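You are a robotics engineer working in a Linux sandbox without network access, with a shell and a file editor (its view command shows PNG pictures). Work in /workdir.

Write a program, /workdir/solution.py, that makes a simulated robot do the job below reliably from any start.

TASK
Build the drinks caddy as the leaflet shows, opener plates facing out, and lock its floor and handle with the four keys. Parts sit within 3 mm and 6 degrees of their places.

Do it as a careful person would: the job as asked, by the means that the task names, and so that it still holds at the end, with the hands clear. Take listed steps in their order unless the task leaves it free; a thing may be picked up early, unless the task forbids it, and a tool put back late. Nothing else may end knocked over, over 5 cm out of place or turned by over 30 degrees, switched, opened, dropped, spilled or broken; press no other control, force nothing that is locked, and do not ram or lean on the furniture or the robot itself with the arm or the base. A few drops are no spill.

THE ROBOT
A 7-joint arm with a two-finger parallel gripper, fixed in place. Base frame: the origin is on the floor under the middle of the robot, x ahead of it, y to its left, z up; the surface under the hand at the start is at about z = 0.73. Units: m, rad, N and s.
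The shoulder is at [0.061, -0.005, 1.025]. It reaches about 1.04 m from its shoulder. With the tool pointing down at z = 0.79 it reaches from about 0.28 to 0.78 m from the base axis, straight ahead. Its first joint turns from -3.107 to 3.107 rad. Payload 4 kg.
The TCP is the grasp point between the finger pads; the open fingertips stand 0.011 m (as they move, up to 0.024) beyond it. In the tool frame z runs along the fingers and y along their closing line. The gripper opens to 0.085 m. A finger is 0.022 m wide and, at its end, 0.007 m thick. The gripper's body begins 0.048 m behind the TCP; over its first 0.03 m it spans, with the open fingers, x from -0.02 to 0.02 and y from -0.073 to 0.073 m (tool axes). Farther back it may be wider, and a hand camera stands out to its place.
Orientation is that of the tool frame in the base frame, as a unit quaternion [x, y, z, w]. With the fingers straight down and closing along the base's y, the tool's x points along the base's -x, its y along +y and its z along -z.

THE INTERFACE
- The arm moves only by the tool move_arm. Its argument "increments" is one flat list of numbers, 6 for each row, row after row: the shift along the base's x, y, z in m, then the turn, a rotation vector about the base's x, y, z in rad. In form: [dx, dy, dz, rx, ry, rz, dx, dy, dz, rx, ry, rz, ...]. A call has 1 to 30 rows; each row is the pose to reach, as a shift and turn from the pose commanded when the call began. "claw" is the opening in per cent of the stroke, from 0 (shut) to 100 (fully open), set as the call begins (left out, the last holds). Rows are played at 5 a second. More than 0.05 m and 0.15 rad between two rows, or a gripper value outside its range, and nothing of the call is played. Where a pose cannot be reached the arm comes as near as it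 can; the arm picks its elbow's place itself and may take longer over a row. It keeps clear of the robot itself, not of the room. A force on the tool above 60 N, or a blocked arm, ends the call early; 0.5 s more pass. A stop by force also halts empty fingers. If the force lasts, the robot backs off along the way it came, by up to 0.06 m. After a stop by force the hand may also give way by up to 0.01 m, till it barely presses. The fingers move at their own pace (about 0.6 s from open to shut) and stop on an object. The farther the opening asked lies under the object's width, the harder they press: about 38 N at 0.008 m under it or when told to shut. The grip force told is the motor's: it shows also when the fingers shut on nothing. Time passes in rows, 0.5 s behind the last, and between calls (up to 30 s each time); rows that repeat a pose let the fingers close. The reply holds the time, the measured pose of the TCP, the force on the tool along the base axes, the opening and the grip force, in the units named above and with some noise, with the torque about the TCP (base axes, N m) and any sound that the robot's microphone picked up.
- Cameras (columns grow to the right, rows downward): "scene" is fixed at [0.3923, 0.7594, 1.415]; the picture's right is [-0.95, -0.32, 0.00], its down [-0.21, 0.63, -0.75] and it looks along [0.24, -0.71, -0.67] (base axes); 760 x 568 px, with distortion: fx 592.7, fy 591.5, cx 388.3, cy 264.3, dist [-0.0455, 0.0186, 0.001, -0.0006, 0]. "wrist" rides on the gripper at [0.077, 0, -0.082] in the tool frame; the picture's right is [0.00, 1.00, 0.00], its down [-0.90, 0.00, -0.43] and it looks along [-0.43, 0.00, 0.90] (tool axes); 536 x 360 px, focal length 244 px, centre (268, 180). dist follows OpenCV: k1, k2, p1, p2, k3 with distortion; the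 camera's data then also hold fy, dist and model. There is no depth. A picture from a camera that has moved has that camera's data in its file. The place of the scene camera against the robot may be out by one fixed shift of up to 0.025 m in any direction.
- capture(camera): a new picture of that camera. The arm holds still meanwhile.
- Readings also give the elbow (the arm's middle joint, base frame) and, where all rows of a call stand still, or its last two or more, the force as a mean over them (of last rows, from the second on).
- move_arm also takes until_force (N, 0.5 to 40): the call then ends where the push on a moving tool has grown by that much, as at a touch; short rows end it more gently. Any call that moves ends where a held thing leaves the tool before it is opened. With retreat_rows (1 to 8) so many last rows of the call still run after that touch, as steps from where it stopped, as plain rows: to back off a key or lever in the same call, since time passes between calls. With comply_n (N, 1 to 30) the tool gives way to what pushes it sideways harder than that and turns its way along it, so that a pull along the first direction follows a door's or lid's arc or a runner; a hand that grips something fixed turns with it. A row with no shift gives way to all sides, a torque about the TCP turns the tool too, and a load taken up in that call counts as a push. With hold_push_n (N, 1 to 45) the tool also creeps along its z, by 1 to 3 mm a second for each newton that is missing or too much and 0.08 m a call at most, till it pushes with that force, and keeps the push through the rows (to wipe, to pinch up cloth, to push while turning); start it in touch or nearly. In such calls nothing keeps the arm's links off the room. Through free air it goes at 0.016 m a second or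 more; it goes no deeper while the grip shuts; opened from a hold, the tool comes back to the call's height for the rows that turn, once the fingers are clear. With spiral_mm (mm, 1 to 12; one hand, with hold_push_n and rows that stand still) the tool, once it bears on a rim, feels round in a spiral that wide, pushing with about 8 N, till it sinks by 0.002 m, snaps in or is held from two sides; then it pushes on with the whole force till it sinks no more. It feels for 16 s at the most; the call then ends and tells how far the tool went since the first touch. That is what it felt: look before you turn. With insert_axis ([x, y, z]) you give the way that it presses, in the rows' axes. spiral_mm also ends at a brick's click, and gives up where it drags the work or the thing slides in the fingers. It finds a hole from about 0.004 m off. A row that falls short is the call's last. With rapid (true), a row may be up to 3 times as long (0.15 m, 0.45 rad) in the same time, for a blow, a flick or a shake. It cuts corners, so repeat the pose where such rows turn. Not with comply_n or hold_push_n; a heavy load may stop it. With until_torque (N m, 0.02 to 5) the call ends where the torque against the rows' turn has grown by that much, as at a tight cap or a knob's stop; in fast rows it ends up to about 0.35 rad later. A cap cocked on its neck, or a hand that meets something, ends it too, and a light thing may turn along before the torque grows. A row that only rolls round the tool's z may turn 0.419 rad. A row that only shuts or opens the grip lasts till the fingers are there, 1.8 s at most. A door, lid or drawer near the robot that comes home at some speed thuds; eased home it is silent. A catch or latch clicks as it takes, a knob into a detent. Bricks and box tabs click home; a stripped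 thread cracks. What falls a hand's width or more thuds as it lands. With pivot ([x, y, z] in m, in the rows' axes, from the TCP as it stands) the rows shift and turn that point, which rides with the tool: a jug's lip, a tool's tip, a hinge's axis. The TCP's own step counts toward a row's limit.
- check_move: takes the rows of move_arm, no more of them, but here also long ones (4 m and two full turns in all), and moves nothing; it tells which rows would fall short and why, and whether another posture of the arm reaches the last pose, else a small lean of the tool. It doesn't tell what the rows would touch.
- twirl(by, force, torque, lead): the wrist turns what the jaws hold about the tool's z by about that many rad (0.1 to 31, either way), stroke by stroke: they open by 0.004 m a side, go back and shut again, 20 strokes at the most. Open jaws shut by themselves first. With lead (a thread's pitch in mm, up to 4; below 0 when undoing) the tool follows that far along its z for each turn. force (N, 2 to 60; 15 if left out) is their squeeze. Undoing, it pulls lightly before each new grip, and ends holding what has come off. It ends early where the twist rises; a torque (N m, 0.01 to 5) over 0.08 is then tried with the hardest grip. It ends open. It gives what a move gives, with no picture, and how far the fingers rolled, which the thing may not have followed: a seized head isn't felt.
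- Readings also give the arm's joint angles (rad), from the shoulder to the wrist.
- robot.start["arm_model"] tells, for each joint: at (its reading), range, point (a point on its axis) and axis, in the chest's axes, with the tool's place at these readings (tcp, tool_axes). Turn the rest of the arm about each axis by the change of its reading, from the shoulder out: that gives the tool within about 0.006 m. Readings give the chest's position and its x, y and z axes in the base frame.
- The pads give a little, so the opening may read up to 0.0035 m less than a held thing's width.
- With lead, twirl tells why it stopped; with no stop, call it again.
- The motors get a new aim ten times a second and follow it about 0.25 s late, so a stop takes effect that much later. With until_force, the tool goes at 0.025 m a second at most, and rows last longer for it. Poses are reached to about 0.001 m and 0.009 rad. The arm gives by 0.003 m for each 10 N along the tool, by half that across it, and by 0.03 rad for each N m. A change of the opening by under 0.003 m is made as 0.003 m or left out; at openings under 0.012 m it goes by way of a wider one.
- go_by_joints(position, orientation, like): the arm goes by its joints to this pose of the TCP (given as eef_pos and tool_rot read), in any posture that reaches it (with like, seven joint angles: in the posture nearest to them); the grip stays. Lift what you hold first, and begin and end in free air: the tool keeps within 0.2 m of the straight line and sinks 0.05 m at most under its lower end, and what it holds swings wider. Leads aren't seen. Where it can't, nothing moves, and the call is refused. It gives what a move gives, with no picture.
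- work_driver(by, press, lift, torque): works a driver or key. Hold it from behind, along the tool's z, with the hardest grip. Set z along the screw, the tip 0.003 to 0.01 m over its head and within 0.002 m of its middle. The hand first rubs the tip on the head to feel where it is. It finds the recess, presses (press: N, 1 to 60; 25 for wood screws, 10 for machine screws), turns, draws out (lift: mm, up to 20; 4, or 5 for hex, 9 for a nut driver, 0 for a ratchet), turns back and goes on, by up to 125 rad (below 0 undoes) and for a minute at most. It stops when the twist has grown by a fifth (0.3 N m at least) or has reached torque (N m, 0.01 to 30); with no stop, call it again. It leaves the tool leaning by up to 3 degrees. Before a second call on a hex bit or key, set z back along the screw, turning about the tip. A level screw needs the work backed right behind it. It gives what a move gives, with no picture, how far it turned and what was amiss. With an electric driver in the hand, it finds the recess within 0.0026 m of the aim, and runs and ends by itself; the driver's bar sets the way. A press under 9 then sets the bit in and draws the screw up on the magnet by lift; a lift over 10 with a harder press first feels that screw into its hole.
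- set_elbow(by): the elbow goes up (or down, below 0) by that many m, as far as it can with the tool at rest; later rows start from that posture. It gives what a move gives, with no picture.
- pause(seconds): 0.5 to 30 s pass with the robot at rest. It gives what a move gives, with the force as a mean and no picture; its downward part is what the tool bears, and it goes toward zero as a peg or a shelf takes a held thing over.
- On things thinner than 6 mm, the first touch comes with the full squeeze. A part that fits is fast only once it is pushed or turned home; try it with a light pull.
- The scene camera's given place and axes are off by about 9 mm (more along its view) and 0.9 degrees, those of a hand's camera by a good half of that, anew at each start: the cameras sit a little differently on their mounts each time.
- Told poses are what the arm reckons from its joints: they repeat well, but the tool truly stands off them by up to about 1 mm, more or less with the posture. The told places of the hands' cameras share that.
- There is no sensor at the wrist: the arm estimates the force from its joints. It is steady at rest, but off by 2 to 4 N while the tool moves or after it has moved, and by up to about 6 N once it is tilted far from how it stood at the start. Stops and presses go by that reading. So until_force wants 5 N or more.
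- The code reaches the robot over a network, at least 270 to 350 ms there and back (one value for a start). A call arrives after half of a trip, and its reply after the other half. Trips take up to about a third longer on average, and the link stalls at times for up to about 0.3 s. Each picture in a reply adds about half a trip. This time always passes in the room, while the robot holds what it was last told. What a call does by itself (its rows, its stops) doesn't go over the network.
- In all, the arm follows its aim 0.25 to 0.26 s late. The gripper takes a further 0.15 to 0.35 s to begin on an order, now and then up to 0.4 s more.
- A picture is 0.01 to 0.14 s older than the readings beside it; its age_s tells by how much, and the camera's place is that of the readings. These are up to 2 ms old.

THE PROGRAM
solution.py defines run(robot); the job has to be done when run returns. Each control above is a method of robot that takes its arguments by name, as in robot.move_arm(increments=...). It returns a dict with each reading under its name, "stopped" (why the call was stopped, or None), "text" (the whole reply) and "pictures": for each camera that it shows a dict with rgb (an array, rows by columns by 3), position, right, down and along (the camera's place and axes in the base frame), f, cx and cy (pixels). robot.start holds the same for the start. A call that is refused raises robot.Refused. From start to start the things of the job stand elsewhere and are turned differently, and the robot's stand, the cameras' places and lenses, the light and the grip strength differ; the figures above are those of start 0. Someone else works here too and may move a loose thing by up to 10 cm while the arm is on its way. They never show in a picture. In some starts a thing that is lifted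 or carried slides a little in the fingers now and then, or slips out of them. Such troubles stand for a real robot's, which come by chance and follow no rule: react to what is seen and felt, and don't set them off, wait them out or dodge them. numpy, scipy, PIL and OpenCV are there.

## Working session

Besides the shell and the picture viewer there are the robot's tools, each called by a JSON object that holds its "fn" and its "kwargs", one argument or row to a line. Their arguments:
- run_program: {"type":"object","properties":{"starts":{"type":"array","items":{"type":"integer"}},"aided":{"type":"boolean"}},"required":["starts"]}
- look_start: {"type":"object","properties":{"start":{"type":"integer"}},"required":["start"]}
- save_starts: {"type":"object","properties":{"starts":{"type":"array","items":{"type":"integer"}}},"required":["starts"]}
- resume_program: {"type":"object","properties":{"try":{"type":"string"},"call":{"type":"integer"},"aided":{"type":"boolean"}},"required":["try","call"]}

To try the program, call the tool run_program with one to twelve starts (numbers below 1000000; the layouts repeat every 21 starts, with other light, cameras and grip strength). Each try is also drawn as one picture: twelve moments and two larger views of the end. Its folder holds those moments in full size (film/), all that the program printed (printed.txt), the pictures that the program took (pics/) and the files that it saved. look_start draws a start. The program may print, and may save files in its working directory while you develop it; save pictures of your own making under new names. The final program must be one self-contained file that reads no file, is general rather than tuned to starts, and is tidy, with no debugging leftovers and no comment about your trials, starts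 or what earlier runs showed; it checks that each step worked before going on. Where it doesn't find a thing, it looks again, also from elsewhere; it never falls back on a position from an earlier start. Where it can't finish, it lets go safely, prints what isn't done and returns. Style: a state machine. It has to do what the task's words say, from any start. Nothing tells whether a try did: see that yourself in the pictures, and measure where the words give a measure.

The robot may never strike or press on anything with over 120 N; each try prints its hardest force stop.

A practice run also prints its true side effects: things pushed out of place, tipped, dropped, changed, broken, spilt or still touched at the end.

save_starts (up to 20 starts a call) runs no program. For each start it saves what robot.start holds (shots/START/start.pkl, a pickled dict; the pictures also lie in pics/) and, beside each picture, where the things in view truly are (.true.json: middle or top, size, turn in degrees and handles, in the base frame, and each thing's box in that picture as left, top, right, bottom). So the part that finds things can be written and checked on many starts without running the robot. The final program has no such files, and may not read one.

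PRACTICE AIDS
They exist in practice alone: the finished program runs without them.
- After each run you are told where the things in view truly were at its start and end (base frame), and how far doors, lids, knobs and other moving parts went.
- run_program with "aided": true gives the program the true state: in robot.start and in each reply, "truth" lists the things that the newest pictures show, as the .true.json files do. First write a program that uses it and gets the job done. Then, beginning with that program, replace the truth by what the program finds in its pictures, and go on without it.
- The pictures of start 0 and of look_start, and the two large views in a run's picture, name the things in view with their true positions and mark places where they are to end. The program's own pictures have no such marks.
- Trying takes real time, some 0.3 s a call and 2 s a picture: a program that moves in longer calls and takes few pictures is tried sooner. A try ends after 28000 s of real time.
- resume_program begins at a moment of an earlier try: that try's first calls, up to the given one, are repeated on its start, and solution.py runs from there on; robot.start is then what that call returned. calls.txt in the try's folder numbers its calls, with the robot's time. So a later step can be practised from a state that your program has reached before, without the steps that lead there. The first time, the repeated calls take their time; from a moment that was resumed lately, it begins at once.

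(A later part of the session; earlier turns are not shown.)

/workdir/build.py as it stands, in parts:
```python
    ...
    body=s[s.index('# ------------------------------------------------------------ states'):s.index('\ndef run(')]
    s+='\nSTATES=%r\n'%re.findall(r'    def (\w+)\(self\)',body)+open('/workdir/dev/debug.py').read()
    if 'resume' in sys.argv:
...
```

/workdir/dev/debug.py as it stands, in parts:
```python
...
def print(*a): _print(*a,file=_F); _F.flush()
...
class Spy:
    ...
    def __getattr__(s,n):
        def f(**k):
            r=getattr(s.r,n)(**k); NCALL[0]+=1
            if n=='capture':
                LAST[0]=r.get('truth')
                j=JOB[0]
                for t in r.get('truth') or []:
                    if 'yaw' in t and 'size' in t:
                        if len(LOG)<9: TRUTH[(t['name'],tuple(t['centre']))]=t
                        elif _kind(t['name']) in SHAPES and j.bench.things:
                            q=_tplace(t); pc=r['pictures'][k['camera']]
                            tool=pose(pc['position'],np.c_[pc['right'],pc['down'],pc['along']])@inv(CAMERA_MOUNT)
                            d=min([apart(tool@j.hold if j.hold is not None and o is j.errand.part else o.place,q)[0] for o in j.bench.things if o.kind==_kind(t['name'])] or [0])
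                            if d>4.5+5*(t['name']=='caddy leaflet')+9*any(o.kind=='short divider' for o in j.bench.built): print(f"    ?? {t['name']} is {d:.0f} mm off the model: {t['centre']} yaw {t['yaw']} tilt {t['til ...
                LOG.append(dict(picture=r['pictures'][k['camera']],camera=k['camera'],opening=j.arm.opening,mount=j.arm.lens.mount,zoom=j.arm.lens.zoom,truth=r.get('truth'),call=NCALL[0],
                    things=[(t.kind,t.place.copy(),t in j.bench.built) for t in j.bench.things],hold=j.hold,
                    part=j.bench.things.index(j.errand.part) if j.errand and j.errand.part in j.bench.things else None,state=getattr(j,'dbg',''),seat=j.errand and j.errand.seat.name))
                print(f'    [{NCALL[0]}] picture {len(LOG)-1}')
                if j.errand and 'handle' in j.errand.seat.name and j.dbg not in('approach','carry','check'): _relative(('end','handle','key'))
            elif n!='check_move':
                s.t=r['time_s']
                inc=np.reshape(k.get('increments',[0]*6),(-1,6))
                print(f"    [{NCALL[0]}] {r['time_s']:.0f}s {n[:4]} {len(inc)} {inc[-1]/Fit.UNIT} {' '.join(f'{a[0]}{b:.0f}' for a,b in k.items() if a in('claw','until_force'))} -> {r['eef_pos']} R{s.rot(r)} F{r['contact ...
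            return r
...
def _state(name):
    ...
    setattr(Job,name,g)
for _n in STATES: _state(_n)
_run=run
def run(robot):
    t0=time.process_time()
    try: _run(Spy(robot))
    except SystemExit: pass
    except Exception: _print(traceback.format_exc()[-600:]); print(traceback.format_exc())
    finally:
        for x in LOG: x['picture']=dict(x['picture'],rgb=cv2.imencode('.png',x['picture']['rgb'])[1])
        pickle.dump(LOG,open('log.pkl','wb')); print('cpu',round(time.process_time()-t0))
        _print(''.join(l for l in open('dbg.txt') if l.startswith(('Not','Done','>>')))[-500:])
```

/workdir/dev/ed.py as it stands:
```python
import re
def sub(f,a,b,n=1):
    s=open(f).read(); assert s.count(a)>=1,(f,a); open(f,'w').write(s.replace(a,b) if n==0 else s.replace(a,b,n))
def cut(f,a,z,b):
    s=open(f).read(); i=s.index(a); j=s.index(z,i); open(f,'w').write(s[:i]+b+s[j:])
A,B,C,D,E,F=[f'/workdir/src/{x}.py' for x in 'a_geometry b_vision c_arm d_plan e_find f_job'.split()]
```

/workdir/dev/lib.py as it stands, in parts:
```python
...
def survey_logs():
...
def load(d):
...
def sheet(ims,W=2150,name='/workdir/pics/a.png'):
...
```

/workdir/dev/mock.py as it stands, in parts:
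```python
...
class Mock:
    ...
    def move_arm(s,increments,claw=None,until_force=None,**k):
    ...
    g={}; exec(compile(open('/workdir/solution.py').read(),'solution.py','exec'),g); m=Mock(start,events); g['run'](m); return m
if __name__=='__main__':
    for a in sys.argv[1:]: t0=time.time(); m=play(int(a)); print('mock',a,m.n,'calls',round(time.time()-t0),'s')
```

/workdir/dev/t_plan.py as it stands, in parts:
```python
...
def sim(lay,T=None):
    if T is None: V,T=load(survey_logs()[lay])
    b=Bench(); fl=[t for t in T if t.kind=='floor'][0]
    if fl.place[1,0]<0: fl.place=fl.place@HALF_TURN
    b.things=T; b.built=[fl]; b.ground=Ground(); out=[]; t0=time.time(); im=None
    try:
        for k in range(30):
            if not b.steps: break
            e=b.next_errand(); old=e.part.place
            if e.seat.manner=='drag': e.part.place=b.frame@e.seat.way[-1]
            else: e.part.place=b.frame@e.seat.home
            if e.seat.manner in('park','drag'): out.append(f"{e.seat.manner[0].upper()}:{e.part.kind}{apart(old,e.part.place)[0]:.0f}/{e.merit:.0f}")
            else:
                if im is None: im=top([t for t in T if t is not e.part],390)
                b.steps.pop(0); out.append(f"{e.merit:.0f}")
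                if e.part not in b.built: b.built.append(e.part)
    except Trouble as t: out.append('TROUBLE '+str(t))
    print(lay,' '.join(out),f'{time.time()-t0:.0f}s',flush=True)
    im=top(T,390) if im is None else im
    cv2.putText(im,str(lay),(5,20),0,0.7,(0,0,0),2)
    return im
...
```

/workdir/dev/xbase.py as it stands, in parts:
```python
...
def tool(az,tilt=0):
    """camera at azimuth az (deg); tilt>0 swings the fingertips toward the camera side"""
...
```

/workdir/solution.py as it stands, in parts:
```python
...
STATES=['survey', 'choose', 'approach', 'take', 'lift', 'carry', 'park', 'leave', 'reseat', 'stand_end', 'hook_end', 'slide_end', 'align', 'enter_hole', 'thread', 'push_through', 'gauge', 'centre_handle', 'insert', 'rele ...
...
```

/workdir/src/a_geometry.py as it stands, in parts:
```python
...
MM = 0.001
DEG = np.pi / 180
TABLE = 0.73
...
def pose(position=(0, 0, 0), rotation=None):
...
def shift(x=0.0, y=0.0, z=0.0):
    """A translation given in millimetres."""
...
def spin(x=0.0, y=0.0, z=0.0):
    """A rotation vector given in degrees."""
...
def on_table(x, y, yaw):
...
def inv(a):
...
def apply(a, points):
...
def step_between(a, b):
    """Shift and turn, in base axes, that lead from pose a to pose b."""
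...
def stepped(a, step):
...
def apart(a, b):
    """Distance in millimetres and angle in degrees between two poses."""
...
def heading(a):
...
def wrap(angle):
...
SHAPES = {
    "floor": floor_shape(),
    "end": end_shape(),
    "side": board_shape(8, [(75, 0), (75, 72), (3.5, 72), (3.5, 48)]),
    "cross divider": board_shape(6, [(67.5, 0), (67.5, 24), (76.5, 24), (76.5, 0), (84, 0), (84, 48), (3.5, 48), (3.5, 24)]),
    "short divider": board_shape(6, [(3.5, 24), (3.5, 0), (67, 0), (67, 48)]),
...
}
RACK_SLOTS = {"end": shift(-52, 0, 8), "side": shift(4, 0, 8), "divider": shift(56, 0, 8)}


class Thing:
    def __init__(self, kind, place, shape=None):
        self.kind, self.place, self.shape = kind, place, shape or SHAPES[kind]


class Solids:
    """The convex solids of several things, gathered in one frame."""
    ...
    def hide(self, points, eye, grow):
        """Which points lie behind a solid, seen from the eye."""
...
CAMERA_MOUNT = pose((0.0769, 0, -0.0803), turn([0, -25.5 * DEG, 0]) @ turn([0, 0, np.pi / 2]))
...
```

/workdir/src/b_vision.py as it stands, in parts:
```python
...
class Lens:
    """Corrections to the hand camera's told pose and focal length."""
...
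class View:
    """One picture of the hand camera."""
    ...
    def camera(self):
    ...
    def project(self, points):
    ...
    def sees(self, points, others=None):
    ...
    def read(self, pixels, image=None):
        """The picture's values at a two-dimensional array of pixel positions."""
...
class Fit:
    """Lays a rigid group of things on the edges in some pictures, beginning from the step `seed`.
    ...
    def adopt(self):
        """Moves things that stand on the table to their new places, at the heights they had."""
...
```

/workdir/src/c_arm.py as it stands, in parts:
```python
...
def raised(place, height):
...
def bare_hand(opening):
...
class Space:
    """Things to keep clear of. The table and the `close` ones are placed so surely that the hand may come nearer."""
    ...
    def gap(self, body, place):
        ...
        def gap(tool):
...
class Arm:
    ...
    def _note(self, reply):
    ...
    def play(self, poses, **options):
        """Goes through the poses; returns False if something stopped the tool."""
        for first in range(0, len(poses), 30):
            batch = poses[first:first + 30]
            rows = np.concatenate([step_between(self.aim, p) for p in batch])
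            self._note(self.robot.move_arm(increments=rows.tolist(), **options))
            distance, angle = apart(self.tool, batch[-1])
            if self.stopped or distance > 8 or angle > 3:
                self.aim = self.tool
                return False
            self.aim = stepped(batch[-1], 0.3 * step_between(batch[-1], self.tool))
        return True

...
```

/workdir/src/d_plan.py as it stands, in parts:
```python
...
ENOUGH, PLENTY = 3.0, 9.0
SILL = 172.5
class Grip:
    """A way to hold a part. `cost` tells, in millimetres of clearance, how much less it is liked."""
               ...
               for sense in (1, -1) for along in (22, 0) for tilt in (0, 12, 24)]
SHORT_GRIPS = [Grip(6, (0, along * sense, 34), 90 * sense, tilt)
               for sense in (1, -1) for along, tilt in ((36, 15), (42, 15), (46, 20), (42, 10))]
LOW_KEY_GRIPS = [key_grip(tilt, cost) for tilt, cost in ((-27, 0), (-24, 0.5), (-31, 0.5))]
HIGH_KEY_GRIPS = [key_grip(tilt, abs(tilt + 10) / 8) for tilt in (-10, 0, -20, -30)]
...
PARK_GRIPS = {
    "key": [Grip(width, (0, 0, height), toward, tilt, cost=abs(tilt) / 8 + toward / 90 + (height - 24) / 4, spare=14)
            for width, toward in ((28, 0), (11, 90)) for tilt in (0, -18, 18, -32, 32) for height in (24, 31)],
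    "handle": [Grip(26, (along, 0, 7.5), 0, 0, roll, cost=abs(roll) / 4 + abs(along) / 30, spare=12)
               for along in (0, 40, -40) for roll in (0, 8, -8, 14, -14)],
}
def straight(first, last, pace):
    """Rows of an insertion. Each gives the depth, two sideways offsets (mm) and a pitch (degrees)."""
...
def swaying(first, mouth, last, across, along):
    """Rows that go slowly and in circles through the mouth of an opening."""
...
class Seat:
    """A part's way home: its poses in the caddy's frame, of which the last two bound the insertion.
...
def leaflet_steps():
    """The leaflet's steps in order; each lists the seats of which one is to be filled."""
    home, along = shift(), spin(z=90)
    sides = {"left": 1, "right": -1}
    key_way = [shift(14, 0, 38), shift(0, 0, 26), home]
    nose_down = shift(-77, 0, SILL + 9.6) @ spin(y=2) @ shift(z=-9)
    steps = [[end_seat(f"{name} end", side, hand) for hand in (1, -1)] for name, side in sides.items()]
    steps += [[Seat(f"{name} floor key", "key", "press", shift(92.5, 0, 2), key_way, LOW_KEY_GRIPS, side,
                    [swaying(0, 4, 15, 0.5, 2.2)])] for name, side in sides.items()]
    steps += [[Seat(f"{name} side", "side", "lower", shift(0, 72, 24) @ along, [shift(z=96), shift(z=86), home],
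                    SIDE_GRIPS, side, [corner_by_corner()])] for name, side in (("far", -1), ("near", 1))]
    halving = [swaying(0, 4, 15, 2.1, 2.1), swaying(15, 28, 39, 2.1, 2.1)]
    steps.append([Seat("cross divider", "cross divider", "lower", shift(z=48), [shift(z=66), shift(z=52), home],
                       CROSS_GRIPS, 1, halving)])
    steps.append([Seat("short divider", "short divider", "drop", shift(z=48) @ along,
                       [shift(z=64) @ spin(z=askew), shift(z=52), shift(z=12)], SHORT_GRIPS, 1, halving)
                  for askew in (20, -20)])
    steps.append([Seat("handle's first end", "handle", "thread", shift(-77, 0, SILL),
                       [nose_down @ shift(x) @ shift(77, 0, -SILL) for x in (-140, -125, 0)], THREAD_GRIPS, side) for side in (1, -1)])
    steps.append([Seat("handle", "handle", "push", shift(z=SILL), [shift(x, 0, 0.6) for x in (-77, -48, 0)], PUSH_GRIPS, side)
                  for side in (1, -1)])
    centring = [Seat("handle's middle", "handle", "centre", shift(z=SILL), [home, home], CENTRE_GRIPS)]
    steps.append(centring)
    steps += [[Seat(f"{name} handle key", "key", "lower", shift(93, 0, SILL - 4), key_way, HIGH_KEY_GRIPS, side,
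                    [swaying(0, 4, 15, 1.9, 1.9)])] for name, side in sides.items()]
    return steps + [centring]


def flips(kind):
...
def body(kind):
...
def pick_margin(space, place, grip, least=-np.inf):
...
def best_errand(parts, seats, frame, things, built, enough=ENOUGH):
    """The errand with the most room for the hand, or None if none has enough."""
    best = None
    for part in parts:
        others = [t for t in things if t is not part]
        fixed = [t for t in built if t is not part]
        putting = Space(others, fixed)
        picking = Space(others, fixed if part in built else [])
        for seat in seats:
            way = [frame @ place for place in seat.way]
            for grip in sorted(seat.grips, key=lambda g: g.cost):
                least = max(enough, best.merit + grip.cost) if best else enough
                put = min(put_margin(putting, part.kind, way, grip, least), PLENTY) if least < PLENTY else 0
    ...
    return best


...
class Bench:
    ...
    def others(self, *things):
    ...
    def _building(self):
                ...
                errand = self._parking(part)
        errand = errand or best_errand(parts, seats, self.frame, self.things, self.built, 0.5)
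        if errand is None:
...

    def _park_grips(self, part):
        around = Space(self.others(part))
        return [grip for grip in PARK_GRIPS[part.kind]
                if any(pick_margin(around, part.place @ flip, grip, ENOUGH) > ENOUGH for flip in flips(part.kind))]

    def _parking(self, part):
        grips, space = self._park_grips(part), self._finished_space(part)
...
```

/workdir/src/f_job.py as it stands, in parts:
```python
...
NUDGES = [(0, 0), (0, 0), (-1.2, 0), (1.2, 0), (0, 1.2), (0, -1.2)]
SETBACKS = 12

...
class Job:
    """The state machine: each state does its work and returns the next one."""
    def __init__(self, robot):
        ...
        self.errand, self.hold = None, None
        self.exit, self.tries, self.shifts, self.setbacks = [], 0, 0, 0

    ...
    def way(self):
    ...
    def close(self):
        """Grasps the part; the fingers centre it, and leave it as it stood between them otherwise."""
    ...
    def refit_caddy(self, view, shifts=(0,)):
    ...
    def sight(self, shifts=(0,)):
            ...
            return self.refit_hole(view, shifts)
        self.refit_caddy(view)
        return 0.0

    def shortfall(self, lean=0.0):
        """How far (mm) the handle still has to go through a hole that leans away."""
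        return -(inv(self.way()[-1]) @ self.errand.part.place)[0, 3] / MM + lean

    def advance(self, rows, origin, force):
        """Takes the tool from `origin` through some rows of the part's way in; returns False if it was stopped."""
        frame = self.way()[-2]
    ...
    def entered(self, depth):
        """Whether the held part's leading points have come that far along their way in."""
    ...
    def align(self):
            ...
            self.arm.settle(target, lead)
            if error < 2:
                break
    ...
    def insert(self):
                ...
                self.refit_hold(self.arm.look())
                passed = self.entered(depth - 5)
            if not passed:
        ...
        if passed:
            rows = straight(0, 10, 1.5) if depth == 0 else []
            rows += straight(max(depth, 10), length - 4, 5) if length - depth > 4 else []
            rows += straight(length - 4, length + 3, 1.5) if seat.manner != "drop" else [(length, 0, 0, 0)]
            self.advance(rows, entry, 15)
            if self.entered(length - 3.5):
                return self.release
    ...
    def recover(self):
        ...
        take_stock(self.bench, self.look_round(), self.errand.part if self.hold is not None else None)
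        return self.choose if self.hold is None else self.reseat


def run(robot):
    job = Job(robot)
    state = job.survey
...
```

```bash
cd /workdir/dev; cat > e2.py <<'EOF'
from ed import *
# budget
sub(F,'SETBACKS = 12','MOST_SETBACKS, MOST_STATES = 10, 450')
s=open(F).read(); s=s[:s.index('def run(robot):')]+'''def run(robot):
    job = Job(robot)
    state, setbacks = job.survey, 0
    for _ in range(MOST_STATES):
        try:
            state = state()
        except (Trouble, robot.Refused) as trouble:
            setbacks += 1
            job.last_trouble = trouble
            state = job.recover
        if state is None:
            return
        if setbacks > MOST_SETBACKS:
            break
    job.give_up()
'''
open(F,'w').write(s)
sub(F,'''        self.exit, self.tries, self.shifts, self.setbacks = [], 0, 0, 0''','''        self.exit, self.tries, self.shifts = [], 0, 0
        self.last_trouble = "the job takes too long"''')
sub(F,'''        return self.choose if self.hold is None else self.reseat
''','''        return self.choose if self.hold is None else self.reseat

    def give_up(self):
        print("Not done:", self.last_trouble)
''')
sub('debug.py',"            r=getattr(s.r,n)(**k); NCALL[0]+=1","            r=getattr(s.r,n)(**k); NCALL[0]+=1\n            if NCALL[0]>1000: print('>> too many calls'); raise SystemExit")
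sub('debug.py',"for _n in STATES: _state(_n)","for _n in STATES: _state(_n)")
# parking only where it can help
cut(D,'        for part in parts:\n            if errand is None and kind in PARK_GRIPS','        errand = errand or best','''        for part in parts:
            if errand is None and kind in PARK_GRIPS and part not in self.built and not self._takeable(part, seats[0].grips):
                errand = self._parking(part)
''')
sub(D,'''    def _park_grips(self, part):''','''    def _takeable(self, part, grips):
        around = Space(self.others(part))
        return any(pick_margin(around, part.place @ flip, grip, ENOUGH) > ENOUGH for grip in grips for flip in flips(part.kind))

    def _park_grips(self, part):''')
cut(D,'''        around = Space(self.others(part))
        return [grip for grip in PARK''','    def _parking','''        return [grip for grip in PARK_GRIPS[part.kind] if self._takeable(part, [grip])]

''')
# the command stands where a blocked tool was not stopped
cut(C,'        for first in range(0, len(poses), 30):','        return True','''        resting = self.force
        for first in range(0, len(poses), 30):
            batch = poses[first:first + 30]
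            rows = np.concatenate([step_between(self.aim, p) for p in batch])
            self._note(self.robot.move_arm(increments=rows.tolist(), **options))
            distance, angle = apart(self.tool, batch[-1])
            pressing = np.linalg.norm(self.force - resting) > options.get("until_force", 15)
            if self.stopped or (not pressing and (distance > 10 or angle > 3)):
                self.aim = self.tool
                return False
            self.aim = stepped(batch[-1], (0.3 if distance < 2 else 0) * step_between(batch[-1], self.tool))
            if pressing and "until_force" in options:
                return False
''')
# the handle is gauged before each of its keys, and seen anew at each sight
cut(D,'    steps.append(centring)','    return steps','''    for name, side in sides.items():
        steps += [centring, [Seat(f"{name} handle key", "key", "lower", shift(93, 0, SILL - 4), key_way, HIGH_KEY_GRIPS, side,
                                  [swaying(0, 4, 15, 1.9, 1.9)])]]
''')
sub(F,'''        self.refit_caddy(view)
        return 0.0
''','''        self.refit_caddy(view)
        riders = self.bench.riders()
        if riders:
            fit = Fit([view], riders, Solids(self.bench.others(*riders)), self.bench.frame, [3, 0.2, 0.2, 0.03, 0.03, 0.03], {0: 5})
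            print("    riders", round(fit.score, 2), fit.count, fit.offset)
            if fit.score > 0.65:
                fit.adopt()
        return 0.0
''')
EOF
python e2.py; cat > x9.py <<'EOF'
from lib import *
st=leaflet_steps(); fr=on_table(0.56,0.1,np.pi/2)
built=[Thing('floor',fr)]+[Thing(s[0].kind,fr@s[0].home) for s in st[:7]]
sp=Space(built,built); home=fr@shift(z=48)@spin(z=90)
for rel in (16,18):
  for h in (34,36):
    print('release',rel,'height',h)
    for along in (0,5,10,15,20):
        o=[]
        for tilt in (3,6,9,12,15):
            g=Grip(6,(0,along,h),90,tilt); way=[raised(home,64),raised(home,52),raised(home,rel)]
            m=sp.close.gap(bare_hand(g.loose),way[-1]@g.tool)/MM
            lens=(inv(home)@way[1]@g.tool@CAMERA_MOUNT)[:3,3]/MM
            o.append(f'{m:5.1f}/{lens[1]:.0f}')
        print('  ',along,*o)
EOF
python x9.py
```

```text
release 16 height 34
   0  -3.3/71  -0.7/66  -5.7/60  -9.8/53  -7.6/47
   5  -3.7/76  -0.7/71  -0.7/65  -7.3/58  -8.3/52
   10  -2.3/81  -0.1/76   0.3/70  -2.4/63  -9.2/57
   15  -0.8/86   1.1/81   1.1/75   1.2/68  -4.3/62
   20   0.7/91   2.1/86   4.4/80   5.5/73   0.5/67
release 16 height 36
   0  -1.6/71   0.9/66  -5.4/60 -10.2/53  -7.6/47
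   5  -1.8/76   1.3/71  -0.4/65  -6.9/58  -8.5/52
   10  -0.4/81   1.9/76   2.3/70  -2.0/63  -8.6/57
   15   1.1/86   2.7/81   2.0/75   1.6/68  -3.8/62
   20   2.2/91   4.1/86   6.0/80   5.5/73   1.0/67
release 18 height 34
   0  -1.6/71   0.9/66  -5.4/60 -10.2/53  -7.6/47
   5  -1.8/76   1.3/71  -0.4/65  -6.9/58  -8.5/52
   10  -0.4/81   1.9/76   2.3/70  -2.0/63  -8.6/57
   15   1.1/86   2.7/81   2.0/75   1.6/68  -3.8/62
   20   2.2/91   4.1/86   6.0/80   5.5/73   1.0/67
release 18 height 36
   0  -1.0/71   1.1/66  -5.0/60 -10.6/53  -7.6/47
   5   0.1/76   3.3/71  -0.1/65  -6.5/58  -9.0/52
   10   1.6/81   3.3/76   3.9/70  -1.6/63  -8.1/57
   15   2.4/86   4.7/81   4.0/75   3.3/68  -3.3/62
   20   4.2/91   6.1/86   6.1/80   6.2/73   1.5/67
```

```bash
cd /workdir/dev; cat > e3.py <<'EOF'
from ed import *
cut(D,'SHORT_GRIPS =','LOW_KEY_GRIPS =','''SHORT_GRIPS = [Grip(6, (0, along * sense, 36), 90 * sense, tilt, cost=abs(along - 20) / 4)
               for sense in (1, -1) for along, tilt in ((20, 12), (20, 9), (25, 15))]
''')
sub(D,"    halving = [swaying(0, 4, 15, 2.1, 2.1), swaying(15, 28, 39, 2.1, 2.1)]","    halving = [swaying(0, 4, 15, 2.1, 2.1), swaying(15, 28, 34, 2.1, 2.1)]")
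sub(D,"shift(z=52), shift(z=12)]","shift(z=52), shift(z=18)]")
sub(F,'passed = self.entered(depth - 5)','passed = self.entered(depth - 3.5)')
sub(F,'            if error < 2:','            if error < 2 or self.errand.seat.manner == "drop":')
sub(F,'''            rows = straight(0, 10, 1.5) if depth == 0 else []
            rows += straight(max(depth, 10), length - 4, 5) if length - depth > 4 else []
            rows += straight(length - 4, length + 3, 1.5) if seat.manner != "drop" else [(length, 0, 0, 0)]
            self.advance(rows, entry, 15)
            if self.entered(length - 3.5):''','''            if seat.manner != "drop":
                rows = straight(0, 10, 1.5) if depth == 0 else []
                self.advance(rows + straight(max(depth, 10), length - 4, 5) + straight(length - 4, length + 3, 1.5), entry, 15)
            if self.entered(length - 3.5):''')
EOF
python e3.py; OMP_NUM_THREADS=1 python t_plan.py 0 4 15 17; ls ../shots/0 ../shots/0/pics; python - <<'EOF'
from lib import *
S=survey_logs(); print(S.keys())
L=pickle.load(open(S[4]+'/log.pkl','rb')); print([ (list(x['pictures'])) for x in L])
import glob
print(len(glob.glob('/workdir/runs/02*/log.pkl')), len(glob.glob('/workdir/runs/01*/log.pkl')))
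L=pickle.load(open('/workdir/runs/022_start121/log.pkl','rb'))
ims=[cv2.imdecode(x['picture']['rgb'],1) for x in L[:9]]
sheet(ims,1650)
print({t['name']:(t.get('size'),t.get('centre')) for x in L[:9] for t in x['truth']})
EOF
```

```text
4 P:key21/5 P:key23/9 9 9 6 6 8 9 2 9 8 9 9 6 9 6 9 1s
0 P:handle395/7 P:key33/5 D:floor15/8 9 9 5 6 8 9 2 9 7 8 8 6 8 6 8 1s
15 P:handle229/7 P:key97/5 D:floor0/8 7 9 6 6 8 9 5 9 8 8 8 7 8 6 8 1s
17 P:handle378/5 P:key139/4 P:key120/-3 P:handle20/7 D:floor15/8 9 9 6 6 8 9 7 9 6 8 8 6 8 P:key20/6 6 8 1s
../shots/0:
pics
start.pkl

../shots/0/pics:
000_scene.json
000_scene.png
000_scene.true.json
000_wrist.json
000_wrist.png
000_wrist.true.json
dict_keys([0, 1, 2, 3, 4, 5, 6, 7, 8, 9, 10, 11, 12, 13, 14, 15, 16, 17, 18, 19])
[['scene', 'wrist'], ['wrist'], ['wrist'], ['wrist'], ['wrist'], ['wrist'], ['wrist'], ['wrist'], ['wrist'], ['wrist']]
22 34
{'caddy floor': ([0.224, 0.16, 0.024], [0.52, 0.049, 0.742]), 'caddy end': ([0.018, 0.16, 0.212], [0.576, -0.167, 0.844]), 'caddy side': ([0.008, 0.15, 0.072], [0.556, -0.219, 0.774]), 'cross divider': ([0.006, 0.168, 0.048], [0.601, 0.436, 0.762]), 'short divider': ([0.006, 0.134, 0.048], [0.537, -0.268, 0.762]), 'caddy handle': ([0.224, 0.026, 0.018], [0.637, 0.152, 0.739]), 'tusk key': ([0.011, 0.028, 0.042], [0.413, -0.096, 0.751]), 'key block': ([0.176, 0.036, 0.024], [0.368, 0.07, 0.742]), 'end rack': ([0.147, 0.11, 0.026], [0.596, 0.38, 0.743]), 'caddy leaflet': ([0.42, 0.193, 0.265], [0.793, -0.022, 0.863]), 'board rack': ([0.147, 0.11, 0.026], [0.557, -0.216, 0.743]), 'oil bottle': ([0.034, 0.034, 0.075], [0.658, -0.48, 0.767])}
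```

View /workdir/pics/a.png

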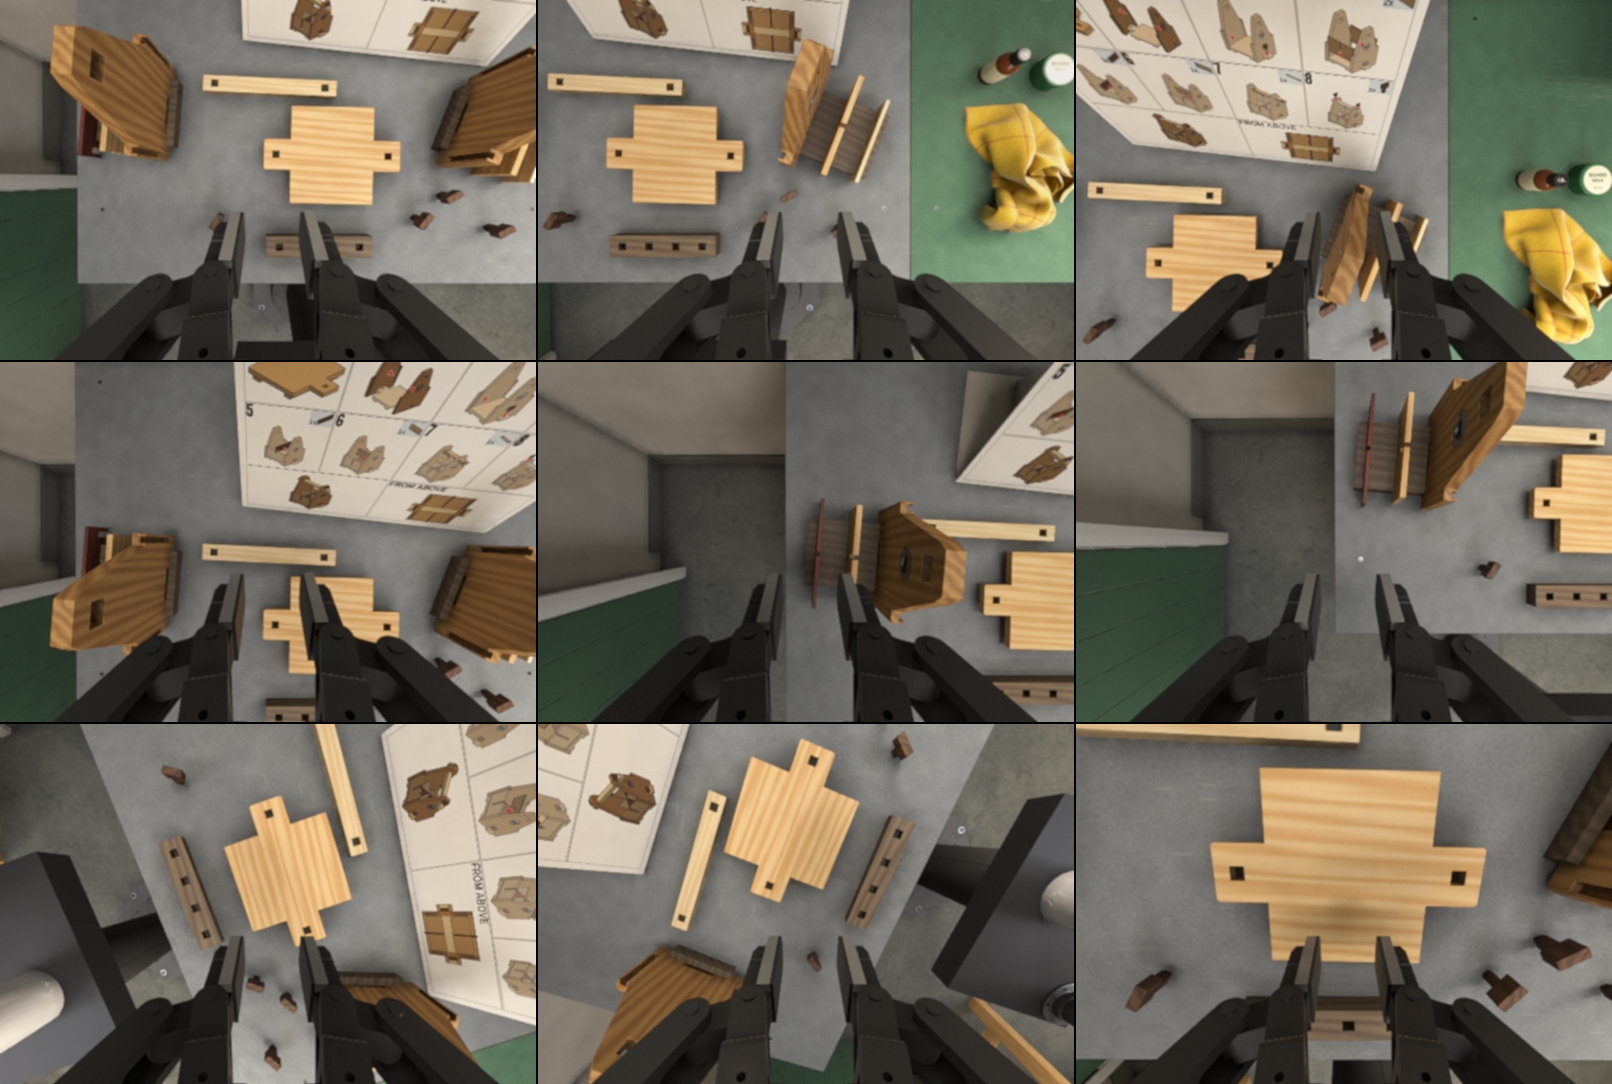

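```bash
cd /workdir/dev; cat >> lib.py <<'EOF'
def _kind(n): return n.replace('caddy ','').replace('tusk ','').replace('end rack','rack').replace('board rack','rack')
def _tplace(t):
    k=_kind(t['name']); p=on_table(*t['centre'][:2],t['yaw']*DEG); p[2,3]=t['foot_top_z'][0]
    if t['name']=='end rack': p=p@spin(z=180)
    if k=='leaflet': p=p@spin(z=90)@shift(-96.5)
    return p
def cache_surveys():
    out={}
    for f in sorted(glob.glob('/workdir/runs/0*/log.pkl')):
        d=f.split('/')[-2]; st=int(d.split('start')[1])
        try: L=pickle.load(open(f,'rb'))
        except Exception: continue
        if len(L)<9 or 'picture' not in L[0] or L[7].get('state')!='survey': continue
        T={}
        for x in L[:9]:
            for t in x.get('truth') or []:
                if 'yaw' in t and 'size' in t: T[(t['name'],tuple(t['centre']))]=t
        if not T: continue
        out[st]=dict(pics=[(x['picture'],x['opening']) for x in L[:9]],truth=list(T.values()),mount=L[8]['mount'],zoom=L[8]['zoom'],run=d)
    pickle.dump(out,open('/workdir/dev/surveys.pkl','wb')); return out
def view_of(pic,op,ln):
    rgb=pic['rgb']; return View(dict(pic,rgb=cv2.imdecode(rgb,1) if rgb.ndim<3 else rgb),op,ln)
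def survey(st,cal=False,_c={}):
    if not _c: _c.update(pickle.load(open('/workdir/dev/surveys.pkl','rb')))
    if st is None: return sorted(_c)
    s=_c[st]; ln=Lens()
    if cal: ln.mount,ln.zoom=s['mount'],s['zoom']
    return [view_of(p,o,ln) for p,o in s['pics']],[Thing(_kind(t['name']),_tplace(t)) for t in s['truth'] if _kind(t['name']) in SHAPES]
EOF
cat > c1.py <<'EOF'
from lib import *
S=cache_surveys(); print(len(S),sorted(S)); print(sorted({s%21 for s in S}))
import collections
R=collections.defaultdict(list); tabs=[]
for st in S:
    V,T=survey(st,True); V=V[:8]; sol=Solids(T)
    fl=[t for t in T if t.kind=='floor'][0]
    g=np.mgrid[-0.2:0.2:0.01,-0.2:0.2:0.01].reshape(2,-1).T+fl.place[:2,3]; g=np.c_[g,np.full(len(g),TABLE)]; g=g[g[:,0]>fl.place[0,3]-0.12]
    px=[v.read(v.project(g[v.sees(g,sol)])[None])[0] for v in V]
    tab=np.median(np.vstack(px),0); tabs.append(tab); per=[np.median(p,0).mean()/tab.mean() for p in px if len(p)>50]
    R['view gain'].append(np.array([[min(per),max(per),0]]))
    def feat(c):
        l=np.log((c+6)/(tab+6)); return np.c_[l[:,0]-l[:,2],l.mean(1),l[:,0]-2*l[:,1]+l[:,2]]
    R['table'].append(feat(np.vstack(px)))
    for t in T:
        pts=[]
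        for pl,p in t.shape.solids:
            lo,hi=p.min(0),p.max(0); q=np.random.uniform(lo+0.002,hi-0.002,(400,3)); pts.append(q[(q@pl[:,:3].T-pl[:,3]).max(1)<-0.002])
        P=apply(t.place,np.vstack(pts)); o=Solids([x for x in T if x is not t])
        for v in V:
            s=v.sees(P); s[s]=~o.hide(P[s],v.camera[:3,3],0.002)
            if s.sum()>20: R[t.kind].append(feat(v.read(v.project(P[s])[None])[0]))
print(np.percentile(tabs,[0,50,100],axis=0))
for k,v in R.items():
    a=np.vstack(v); m=np.array([np.median(x,0) for x in v])
    print(f'{k:14}',*[np.percentile(a[:,i],[2,10,50,90,98]) for i in range(3)]); print(' '*10,'med',*[np.percentile(m[:,i],[0,5,50,95,100]) for i in range(3)])
EOF
python c1.py
```

```text
Traceback (most recent call last):
  File "/workdir/dev/c1.py", line 2, in <module>
    S=cache_surveys(); print(len(S),sorted(S)); print(sorted({s%21 for s in S}))
  File "/workdir/dev/lib.py", line 61, in cache_surveys
    out[st]=dict(pics=[(x['picture'],x['opening']) for x in L[:9]],truth=list(T.values()),mount=L[8]['mount'],zoom=L[8]['zoom'],run=d)
                                                                                                                   ~~~~^^^^^^^^
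KeyError: 'zoom'
```

```bash
cd /workdir/dev; sed -i "s/zoom=L\[8\]\['zoom'\]/zoom=L[8].get('zoom',1.0)/" lib.py; python c1.py
```

```text
37 [1, 3, 4, 14, 16, 22, 25, 35, 37, 42, 47, 58, 64, 67, 72, 76, 105, 106, 107, 108, 109, 110, 111, 112, 113, 114, 115, 116, 117, 118, 119, 121, 122, 123, 124, 126, 127]
[0, 1, 2, 3, 4, 5, 6, 7, 8, 9, 10, 11, 12, 13, 14, 16, 17, 18, 19]
[[102.    97.04  90.2 ]
 [141.56 144.44 143.02]
 [186.62 173.22 183.91]]
view gain      [0.81 0.86 0.92 0.95 0.96] [1.05 1.07 1.1  1.18 1.21] [0. 0. 0. 0. 0.]
           med [0.8  0.82 0.92 0.96 0.97] [1.05 1.06 1.1  1.19 1.22] [0. 0. 0. 0. 0.]
table          [-0.03 -0.02 -0.01  0.03  0.26] [-0.47 -0.23  0.    0.13  0.21] [-0.06 -0.02  0.    0.02  0.03]
           med [-0.01 -0.01 -0.01 -0.   -0.  ] [-0. -0. -0.  0.  0.] [-0.   -0.    0.    0.    0.01]
floor          [0.1  0.22 0.43 0.57 0.63] [0.04 0.21 0.33 0.44 0.5 ] [-0.27 -0.21 -0.15 -0.12 -0.08]
           med [0.01 0.19 0.44 0.54 0.6 ] [0.07 0.22 0.32 0.44 0.56] [-0.32 -0.23 -0.15 -0.12 -0.04]
end            [0.44 0.65 0.81 0.9  1.  ] [-1.31 -1.   -0.53 -0.13  0.14] [-0.25 -0.21 -0.16 -0.1  -0.04]
           med [0.21 0.69 0.82 0.89 0.93] [-1.24 -1.01 -0.55 -0.17  0.1 ] [-0.22 -0.19 -0.16 -0.12 -0.05]
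side           [0.17 0.33 0.56 0.79 0.97] [-1.13 -0.87  0.    0.37  0.48] [-0.28 -0.21 -0.15 -0.1  -0.06]
           med [-0.01  0.39  0.64  0.85  1.1 ] [-1.13 -0.83 -0.39  0.34  0.53] [-0.24 -0.18 -0.15 -0.11 -0.06]
cross divider  [0.04 0.33 0.51 0.83 0.95] [-1.78 -1.55 -0.71 -0.34 -0.23] [0.02 0.18 0.31 0.42 0.49]
           med [0.03 0.4  0.65 0.82 0.85] [-1.81 -1.59 -1.2  -0.36 -0.1 ] [0.04 0.2  0.34 0.41 0.43]
short divider  [0.04 0.12 0.35 0.69 0.82] [-0.85 -0.64  0.11  0.51  0.63] [-0.21 -0.17 -0.12 -0.05 -0.  ]
           med [0.05 0.1  0.42 0.77 0.95] [-0.85 -0.66 -0.18  0.5   0.71] [-0.19 -0.16 -0.13 -0.04  0.02]
handle         [-0.02  0.1   0.3   0.41  0.56] [-0.74 -0.1   0.39  0.5   0.55] [-0.21 -0.17 -0.12 -0.07 -0.02]
           med [-0.1   0.04  0.3   0.39  0.46] [-0.35  0.25  0.4   0.51  0.62] [-0.21 -0.17 -0.12 -0.05  0.04]
key            [0.06 0.3  0.41 0.56 0.65] [-1.62 -1.36 -0.84 -0.21 -0.05] [-0.02  0.02  0.06  0.09  0.13]
           med [-0.    0.31  0.42  0.54  0.68] [-1.78 -1.39 -0.94 -0.2   0.03] [-0.01  0.04  0.06  0.08  0.12]
key block      [0.21 0.26 0.31 0.39 0.63] [-1.77 -0.93 -0.2  -0.04  0.08] [-0.1  -0.04 -0.02  0.01  0.03]
           med [0.23 0.27 0.31 0.36 0.4 ] [-1.25 -0.35 -0.2  -0.03  0.23] [-0.05 -0.03 -0.02 -0.    0.  ]
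rack           [0.2  0.22 0.26 0.34 0.44] [-1.17 -0.86 -0.48 -0.23 -0.09] [-0.07 -0.03  0.01  0.03  0.05]
           med [0.2  0.23 0.28 0.4  0.43] [-1.65 -1.   -0.53 -0.27 -0.09] [-0.15 -0.03  0.    0.01  0.02]
leaflet        [-0.06  0.04  0.11  0.38  0.68] [-0.53 -0.13  0.38  0.52  0.56] [-0.15 -0.07 -0.01  0.01  0.05]
           med [-0.15 -0.    0.1   0.13  0.17] [0.04 0.26 0.41 0.53 0.58] [-0.05 -0.03 -0.01  0.01  0.06]
```

```bash
cd /workdir/dev; cp ../src/e_find.py e_find_stub.py; cat > e4.py <<'EOF'
from ed import *
sub(A,'''class Thing:
    def __init__(self, kind, place, shape=None):
        self.kind, self.place, self.shape = kind, place, shape or SHAPES[kind]
''','''def resting(kind, *turns):
    """The poses in which a part rests on the table, over the origin: upright, then after each of some turns."""
    points = np.vstack([points for _, points in SHAPES[kind].solids])
    poses = [np.eye(4)]
    for turned in turns:
        low, high = apply(turned, points).min(0), apply(turned, points).max(0)
        poses.append(pose(-np.r_[(low + high)[:2] / 2, low[2]]) @ turned)
    return poses


RESTS = {kind: resting(kind) for kind in SHAPES}
RESTS.update({kind: resting(kind, spin(x=90), spin(y=90), spin(x=180)) for kind in ("key", "side", "cross divider", "short divider")})
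RESTS.update({"handle": resting("handle", spin(x=90)), "end": resting("end", spin(y=-90), spin(y=90))})


class Thing:
    def __init__(self, kind, place, shape=None):
        self.kind, self.place, self.shape = kind, place, shape or SHAPES[kind]
''')
sub(A,'''shift(56, 0, 8)}


def resting''','''shift(56, 0, 8)}


def resting''')
EOF
python e4.py; cat > ../src/e_find.py <<'EOF'


# ---------------------------------------------------------------- finding things

CELL = 2 * MM
CORNER, CELLS = np.array([0.2, -0.55]), (420, 660)


def ramp(value, low, high):
    return np.clip((value - low) / (high - low), 0, 1)


def tones(rgb):
    """Warmth (red against blue), ruddiness (red and blue against green) and brightness of colours."""
    return np.log(rgb + 6) @ np.array([[1, 1, 1 / 3], [0, -2, 1 / 3], [-1, 1, 1 / 3]], np.float32)


def silhouette(view, clouds, grow):
    """The pixels that some convex clouds of points cover, and those within `grow` of them."""
    mask = np.zeros(view.rgb.shape[:2], np.uint8)
    for points in clouds:
        points = points[apply(inv(view.camera), points)[:, 2] > 4 * MM]
        if len(points) > 2:
            cv2.fillConvexPoly(mask, cv2.convexHull(np.rint(view.project(points)).astype(np.int32)), 1)
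    return cv2.dilate(mask, np.ones((2 * grow + 1,) * 2, np.uint8)) > 0


@lru_cache(maxsize=None)
def stencil(kind, rest, height, yaw):
    """Weights that favour a thing's section at some height, and an empty ring around it."""
    solids = Solids([Thing(kind, spin(z=yaw) @ RESTS[kind][rest])])
    half = int(np.abs(solids.cloud[:, :2]).max() / CELL) + 9
    grid = np.mgrid[-half:half + 1, -half:half + 1].transpose(1, 2, 0) * CELL
    points = np.dstack([grid, np.full(grid.shape[:2], height)])
    outside = np.min([(points @ planes[:, :3].T - planes[:, 3]).max(2) for planes in solids.planes], 0) / MM
    inner = ramp(outside, 0.5, -1.5) * (outside > -25)
    ring = ramp(cv2.distanceTransform((outside > 0).astype(np.uint8), cv2.DIST_L2, 5), 1, 2.5) * (outside < 12)
    return (inner / inner.sum() - ring / ring.sum()).astype(np.float32)


class Survey:
    """Pictures from several places. A thing's section at some height must have its colour in all of them."""

    def __init__(self, views):
        self.views = views
        self.clear = [~silhouette(view, view.hand_solids.points[:9], 7) for view in views]
        colours = [tones(view.rgb) for view in views]
        ground = np.vstack([view.read(view.project(self._near_ground(view))[None], colour)[0] for view, colour in zip(views, colours)])
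        table = np.median(ground, 0)
        for width in (0.15, 0.08, 0.04, 0.03):
            table = np.median(ground[np.abs(ground - table)[:, :2].max(1) < width], 0)
        self.tones = [colour - table.astype(np.float32) for colour in colours]

    def _near_ground(self, view):
        points = np.mgrid[0.36:0.7:0.01, -0.15:0.45:0.01, TABLE:TABLE:1j].reshape(3, -1).T
        return np.vstack([points[view.sees(points)], view.camera[:3, 3] + view.camera[:3, 2]])

    def likeness(self, kind):
        """For each picture, how well each pixel's colour suits a kind of thing."""
        maps = []
        for view, tone in zip(self.views, self.tones):
            warmth, ruddiness, brightness = np.moveaxis(tone, 2, 0)
            warm, pale = ramp(warmth, 0.07, 0.2), np.maximum(ramp(brightness, 0.22, 0.34), ramp(view.rgb[..., 1], 228, 244))
            if kind == "table":
                maps.append(ramp(np.abs(tone[..., :2]).max(2), 0.1, 0.05) * ramp(np.abs(brightness), 0.55, 0.4))
            elif kind in ("key", "cross divider"):
                maps.append(warm * ramp(ruddiness, -0.07, -0.01) * (1 - pale))
            else:
                maps.append(np.maximum(warm, pale))
        return maps

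    def open_pixels(self, things):
        clouds = Solids(things).points
        return [clear & ~silhouette(view, clouds, 2) for view, clear in zip(self.views, self.clear)]

    def layers(self, images, height):
        """The pictures laid on a level plane; what they do not show is NaN."""
        corners = np.array([(0, 0), (0, 100), (100, 100), (100, 0)], np.float32) + 200
        points = np.c_[CORNER + corners[:, ::-1] * CELL, np.full(4, TABLE + height)]
        out = []
        for view, image in zip(self.views, images):
            local = apply(inv(view.camera), points)
            focal = view.focal * view.lens.zoom
            plane = np.linalg.lstsq(np.c_[corners, np.ones(4)], np.c_[local[:, :2] * focal + local[:, 2:] * view.centre, local[:, 2]], rcond=None)[0].T
            layer = cv2.warpPerspective(image, plane, CELLS[::-1], flags=cv2.INTER_LINEAR | cv2.WARP_INVERSE_MAP, borderValue=np.nan)
            rows, columns = np.ogrid[:CELLS[0], :CELLS[1]]
            out.append(np.where(plane[2, 0] * columns + plane[2, 1] * rows + plane[2, 2] > 0.02, layer, np.nan))
        return np.array(out)

    def candidates(self, kind, rest, known, count, base=0.0):
        """The best places for a thing, each with the share of its section that the pictures bear out."""
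        images = [np.where(free, like, np.nan).astype(np.float32) for like, free in zip(self.likeness(kind), self.open_pixels(known))]
        top = body_top(kind, rest)
        heights = np.array([0.02, 0.06] if kind == "leaflet" else [0.35, 0.85] if top > 0.03 else [0.75]) * top
        hulls = []
        for height in heights:
            layers = self.layers(images, base + height)
            seen = np.isfinite(layers).sum(0)
            hulls.append((np.where(seen, np.fmin.reduce(layers), 0) * np.minimum(0.5 + 0.2 * seen, 1)).astype(np.float32))
        yaws = np.arange(0, 360 if kind == "leaflet" or rest else 180, 15 if kind == "key" else 5)
        scores = np.array([sum(cv2.filter2D(hull, -1, stencil(kind, rest, height, yaw)) for hull, height in zip(hulls, heights))
                           for yaw in yaws]) / len(heights)
        best, found = scores.max(0), []
        for _ in range(count):
            cell = np.unravel_index(best.argmax(), best.shape)
            place = on_table(*(CORNER + np.array(cell) * CELL), yaws[scores[:, cell[0], cell[1]].argmax()] * DEG)
            found.append((best[cell], pose((0, 0, base)) @ place @ RESTS[kind][rest]))
            cv2.circle(best, (int(cell[1]), int(cell[0])), 8, -1.0, -1)
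        return found


def body_top(kind, rest):
    return apply(RESTS[kind][rest], body(kind).cloud)[:, 2].max()
EOF
cat > d1.py <<'EOF'
from lib import *
from multiprocessing import Pool
def err(kind,p,T):
    o=[]
    for t in T:
        if t.kind==kind:
            a=wrap(heading(p)-heading(t.place))/DEG; a=(a+90)%180-90 if kind!='leaflet' else a
            o.append((np.linalg.norm(p[:2,3]-t.place[:2,3])/MM,a))
    return min(o) if o else (999,0)
def one(st):
    t0=time.time(); V,T=survey(st); s=Survey(V[:6]); out=f'{st:4}'
    def rep(k,known,n):
        return f' |{k[:5]} '+' '.join(f'{sc:.2f}'+('/%.0f/%.0f'%err(k,p,T) if err(k,p,T)[0]<30 else 'x') for sc,p in s.candidates(k,0,known,n))
    out+=rep('floor',[],2)
    V,T=survey(st,True); s=Survey(V); K=lambda *k:[t for t in T if t.kind in k]
    out+=rep('leaflet',K('floor'),2)+rep('end',K('floor','leaflet'),3)
    big=K('floor','leaflet','end','rack','side','cross divider','short divider')
    out+=rep('handle',big,1)+rep('key block',big+K('handle'),1)+rep('key',big+K('handle','key block'),5)
    return out+f' {time.time()-t0:.0f}s'
if __name__=='__main__':
    cv2.setNumThreads(1)
    for o in Pool(2).imap(one,list(map(int,sys.argv[1:])) or survey(None)[-20:]): print(o.replace('0.','.'))
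EOF
OMP_NUM_THREADS=1 python d1.py
```

```text
 106 |floor .90/4/2 .68x |leafl .40x .39x |end .39/8/-7 .39x .38/21/11 |handl .96/2/0 |key b .98/0/0 |key .91/1/-12 .87/2/3 .86/0/-9 .59/1/5 .48/16/-54 5s
 107 |floor .94/8/1 .68/12/1 |leafl .69x .68/11/1 |end .46/14/-6 .43/4/-1 .42/1/5 |handl .95/1/-1 |key b .97/0/0 |key .92/1/7 .89/1/1 .88/2/-7 .83/1/-1 .40x 5s
 108 |floor .98/4/0 .70/15/0 |leafl .61/12/-1 .60x |end .44/10/5 .42/15/7 .42/29/-83 |handl .90/2/2 |key b .99/2/0 |key .85/1/-9 .79/4/2 .78/1/6 .65/5/-6 .40/21/84 4s
 109 |floor .97/4/0 .69/20/0 |leafl .67/13/-1 .65x |end .62/2/1 .57/16/-4 .53/18/1 |handl .95/0/1 |key b .98/0/0 |key .86/2/-2 .86/1/-10 .76/1/2 .71/3/16 .40/30/-14 4s
 110 |floor .81/4/0 .69x |leafl .59x .58x |end .48/21/9 .48/7/4 .43/30/-21 |handl .77/1/1 |key b .97/0/0 |key .86/2/2 .85/1/1 .84/1/-11 .70/2/-4 .32x 4s
 111 |floor .95/6/1 .70/10/1 |leafl .37x .37/12/2 |end .63/3/-1 .56/15/4 .50/18/-1 |handl .95/1/1 |key b .99/0/0 |key .95/1/8 .94/1/4 .92/1/-4 .90/3/-6 .42x 4s
 112 |floor .96/6/-2 .69/22/-2 |leafl .70x .67/5/-1 |end .51/1/0 .45x .44/18/-5 |handl .94/0/1 |key b .99/0/0 |key .88/2/-11 .86/0/-8 .86/1/4 .79/1/7 .40x 4s
 113 |floor .93/6/2 .69x |leafl .61x .59/6/-1 |end .47/21/-19 .42/22/-9 .40/3/1 |handl .93/1/0 |key b .98/0/0 |key .92/2/-3 .91/2/4 .91/1/-5 .91/2/-2 .44x 4s
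 114 |floor .94/12/-1 .72/27/-1 |leafl .60/13/-1 .57x |end .46x .41/23/-16 .40x |handl .94/2/1 |key b .98/0/0 |key .90/0/-1 .90/0/1 .89/2/13 .89/1/7 .35x 4s
 115 |floor .95/6/-1 .70x |leafl .44x .44x |end .44x .42x .40x |handl .84/3/-1 |key b .98/0/0 |key .91/1/2 .87/1/-1 .85/1/6 .82/1/-6 .49/18/9 4s
 116 |floor .94/2/3 .68/18/-2 |leafl .66x .65/18/3 |end .58/6/-2 .55/14/3 .49/20/-2 |handl .95/0/1 |key b .97/0/0 |key .95/2/6 .93/1/-1 .87/0/-5 .84/1/4 .36x 4s
 117 |floor .96/2/0 .70x |leafl .61x .61/14/0 |end .43/25/30 .41x .39/13/-14 |handl .92/2/1 |key b .98/0/0 |key .91/1/7 .91/1/-1 .89/3/-3 .83/3/3 .39x 4s
 118 |floor .92/6/0 .70x |leafl .76x .74x |end .48/29/8 .47/4/-2 .46/23/-7 |handl .88/1/2 |key b .98/0/0 |key .95/1/-3 .94/1/3 .90/1/0 .89/1/-4 .42x 4s
 119 |floor .96/3/0 .71/13/0 |leafl .67x .67/11/-1 |end .47/27/-25 .44/18/4 .41/28/-86 |handl .92/1/-2 |key b .98/0/0 |key .88/1/-2 .84/1/-4 .82/2/-6 .75/0/7 .43/17/86 4s
 121 |floor .95/4/1 .70x |leafl .56/9/1 .53x |end .43/28/-5 .42/20/11 .40/7/6 |handl .90/1/-2 |key b .93/0/0 |key .93/1/3 .90/3/-1 .78/2/-22 .77/1/2 .49/17/-88 4s
 122 |floor .97/14/1 .70x |leafl .51/24/-6 .49/18/-1 |end .50/5/-1 .45x .43x |handl .87/1/1 |key b .98/0/0 |key .94/0/0 .91/1/-10 .91/1/-8 .88/1/-3 .37x 4s
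 123 |floor .95/5/0 .69x |leafl .57/14/0 .54x |end .51/12/9 .45/22/9 .41x |handl .95/1/1 |key b .95/0/0 |key .94/0/6 .91/2/5 .85/1/-5 .49/4/-10 .28/13/80 4s
 124 |floor .97/6/1 .70/22/1 |leafl .63/10/-1 .60x |end .53/5/0 .43/18/-5 .39x |handl .93/2/-2 |key b .94/2/0 |key .78/4/13 .76/2/2 .72/3/-8 .68/2/6 .29x 4s
 126 |floor .98/5/0 .70/17/0 |leafl .55/22/-3 .53x |end .55/2/2 .47/16/-3 .44/18/2 |handl .93/1/1 |key b .98/0/0 |key .96/0/-2 .93/1/-5 .93/1/-3 .89/0/-6 .34x 4s
 127 |floor .88/6/2 .70x |leafl .59/11/-1 .56x |end .43/28/21 .40/15/-14 .39x |handl .96/1/0 |key b .98/2/0 |key .84/2/-9 .82/1/-12 .66/3/3 .55/1/5 .53/16/-39 4s
```

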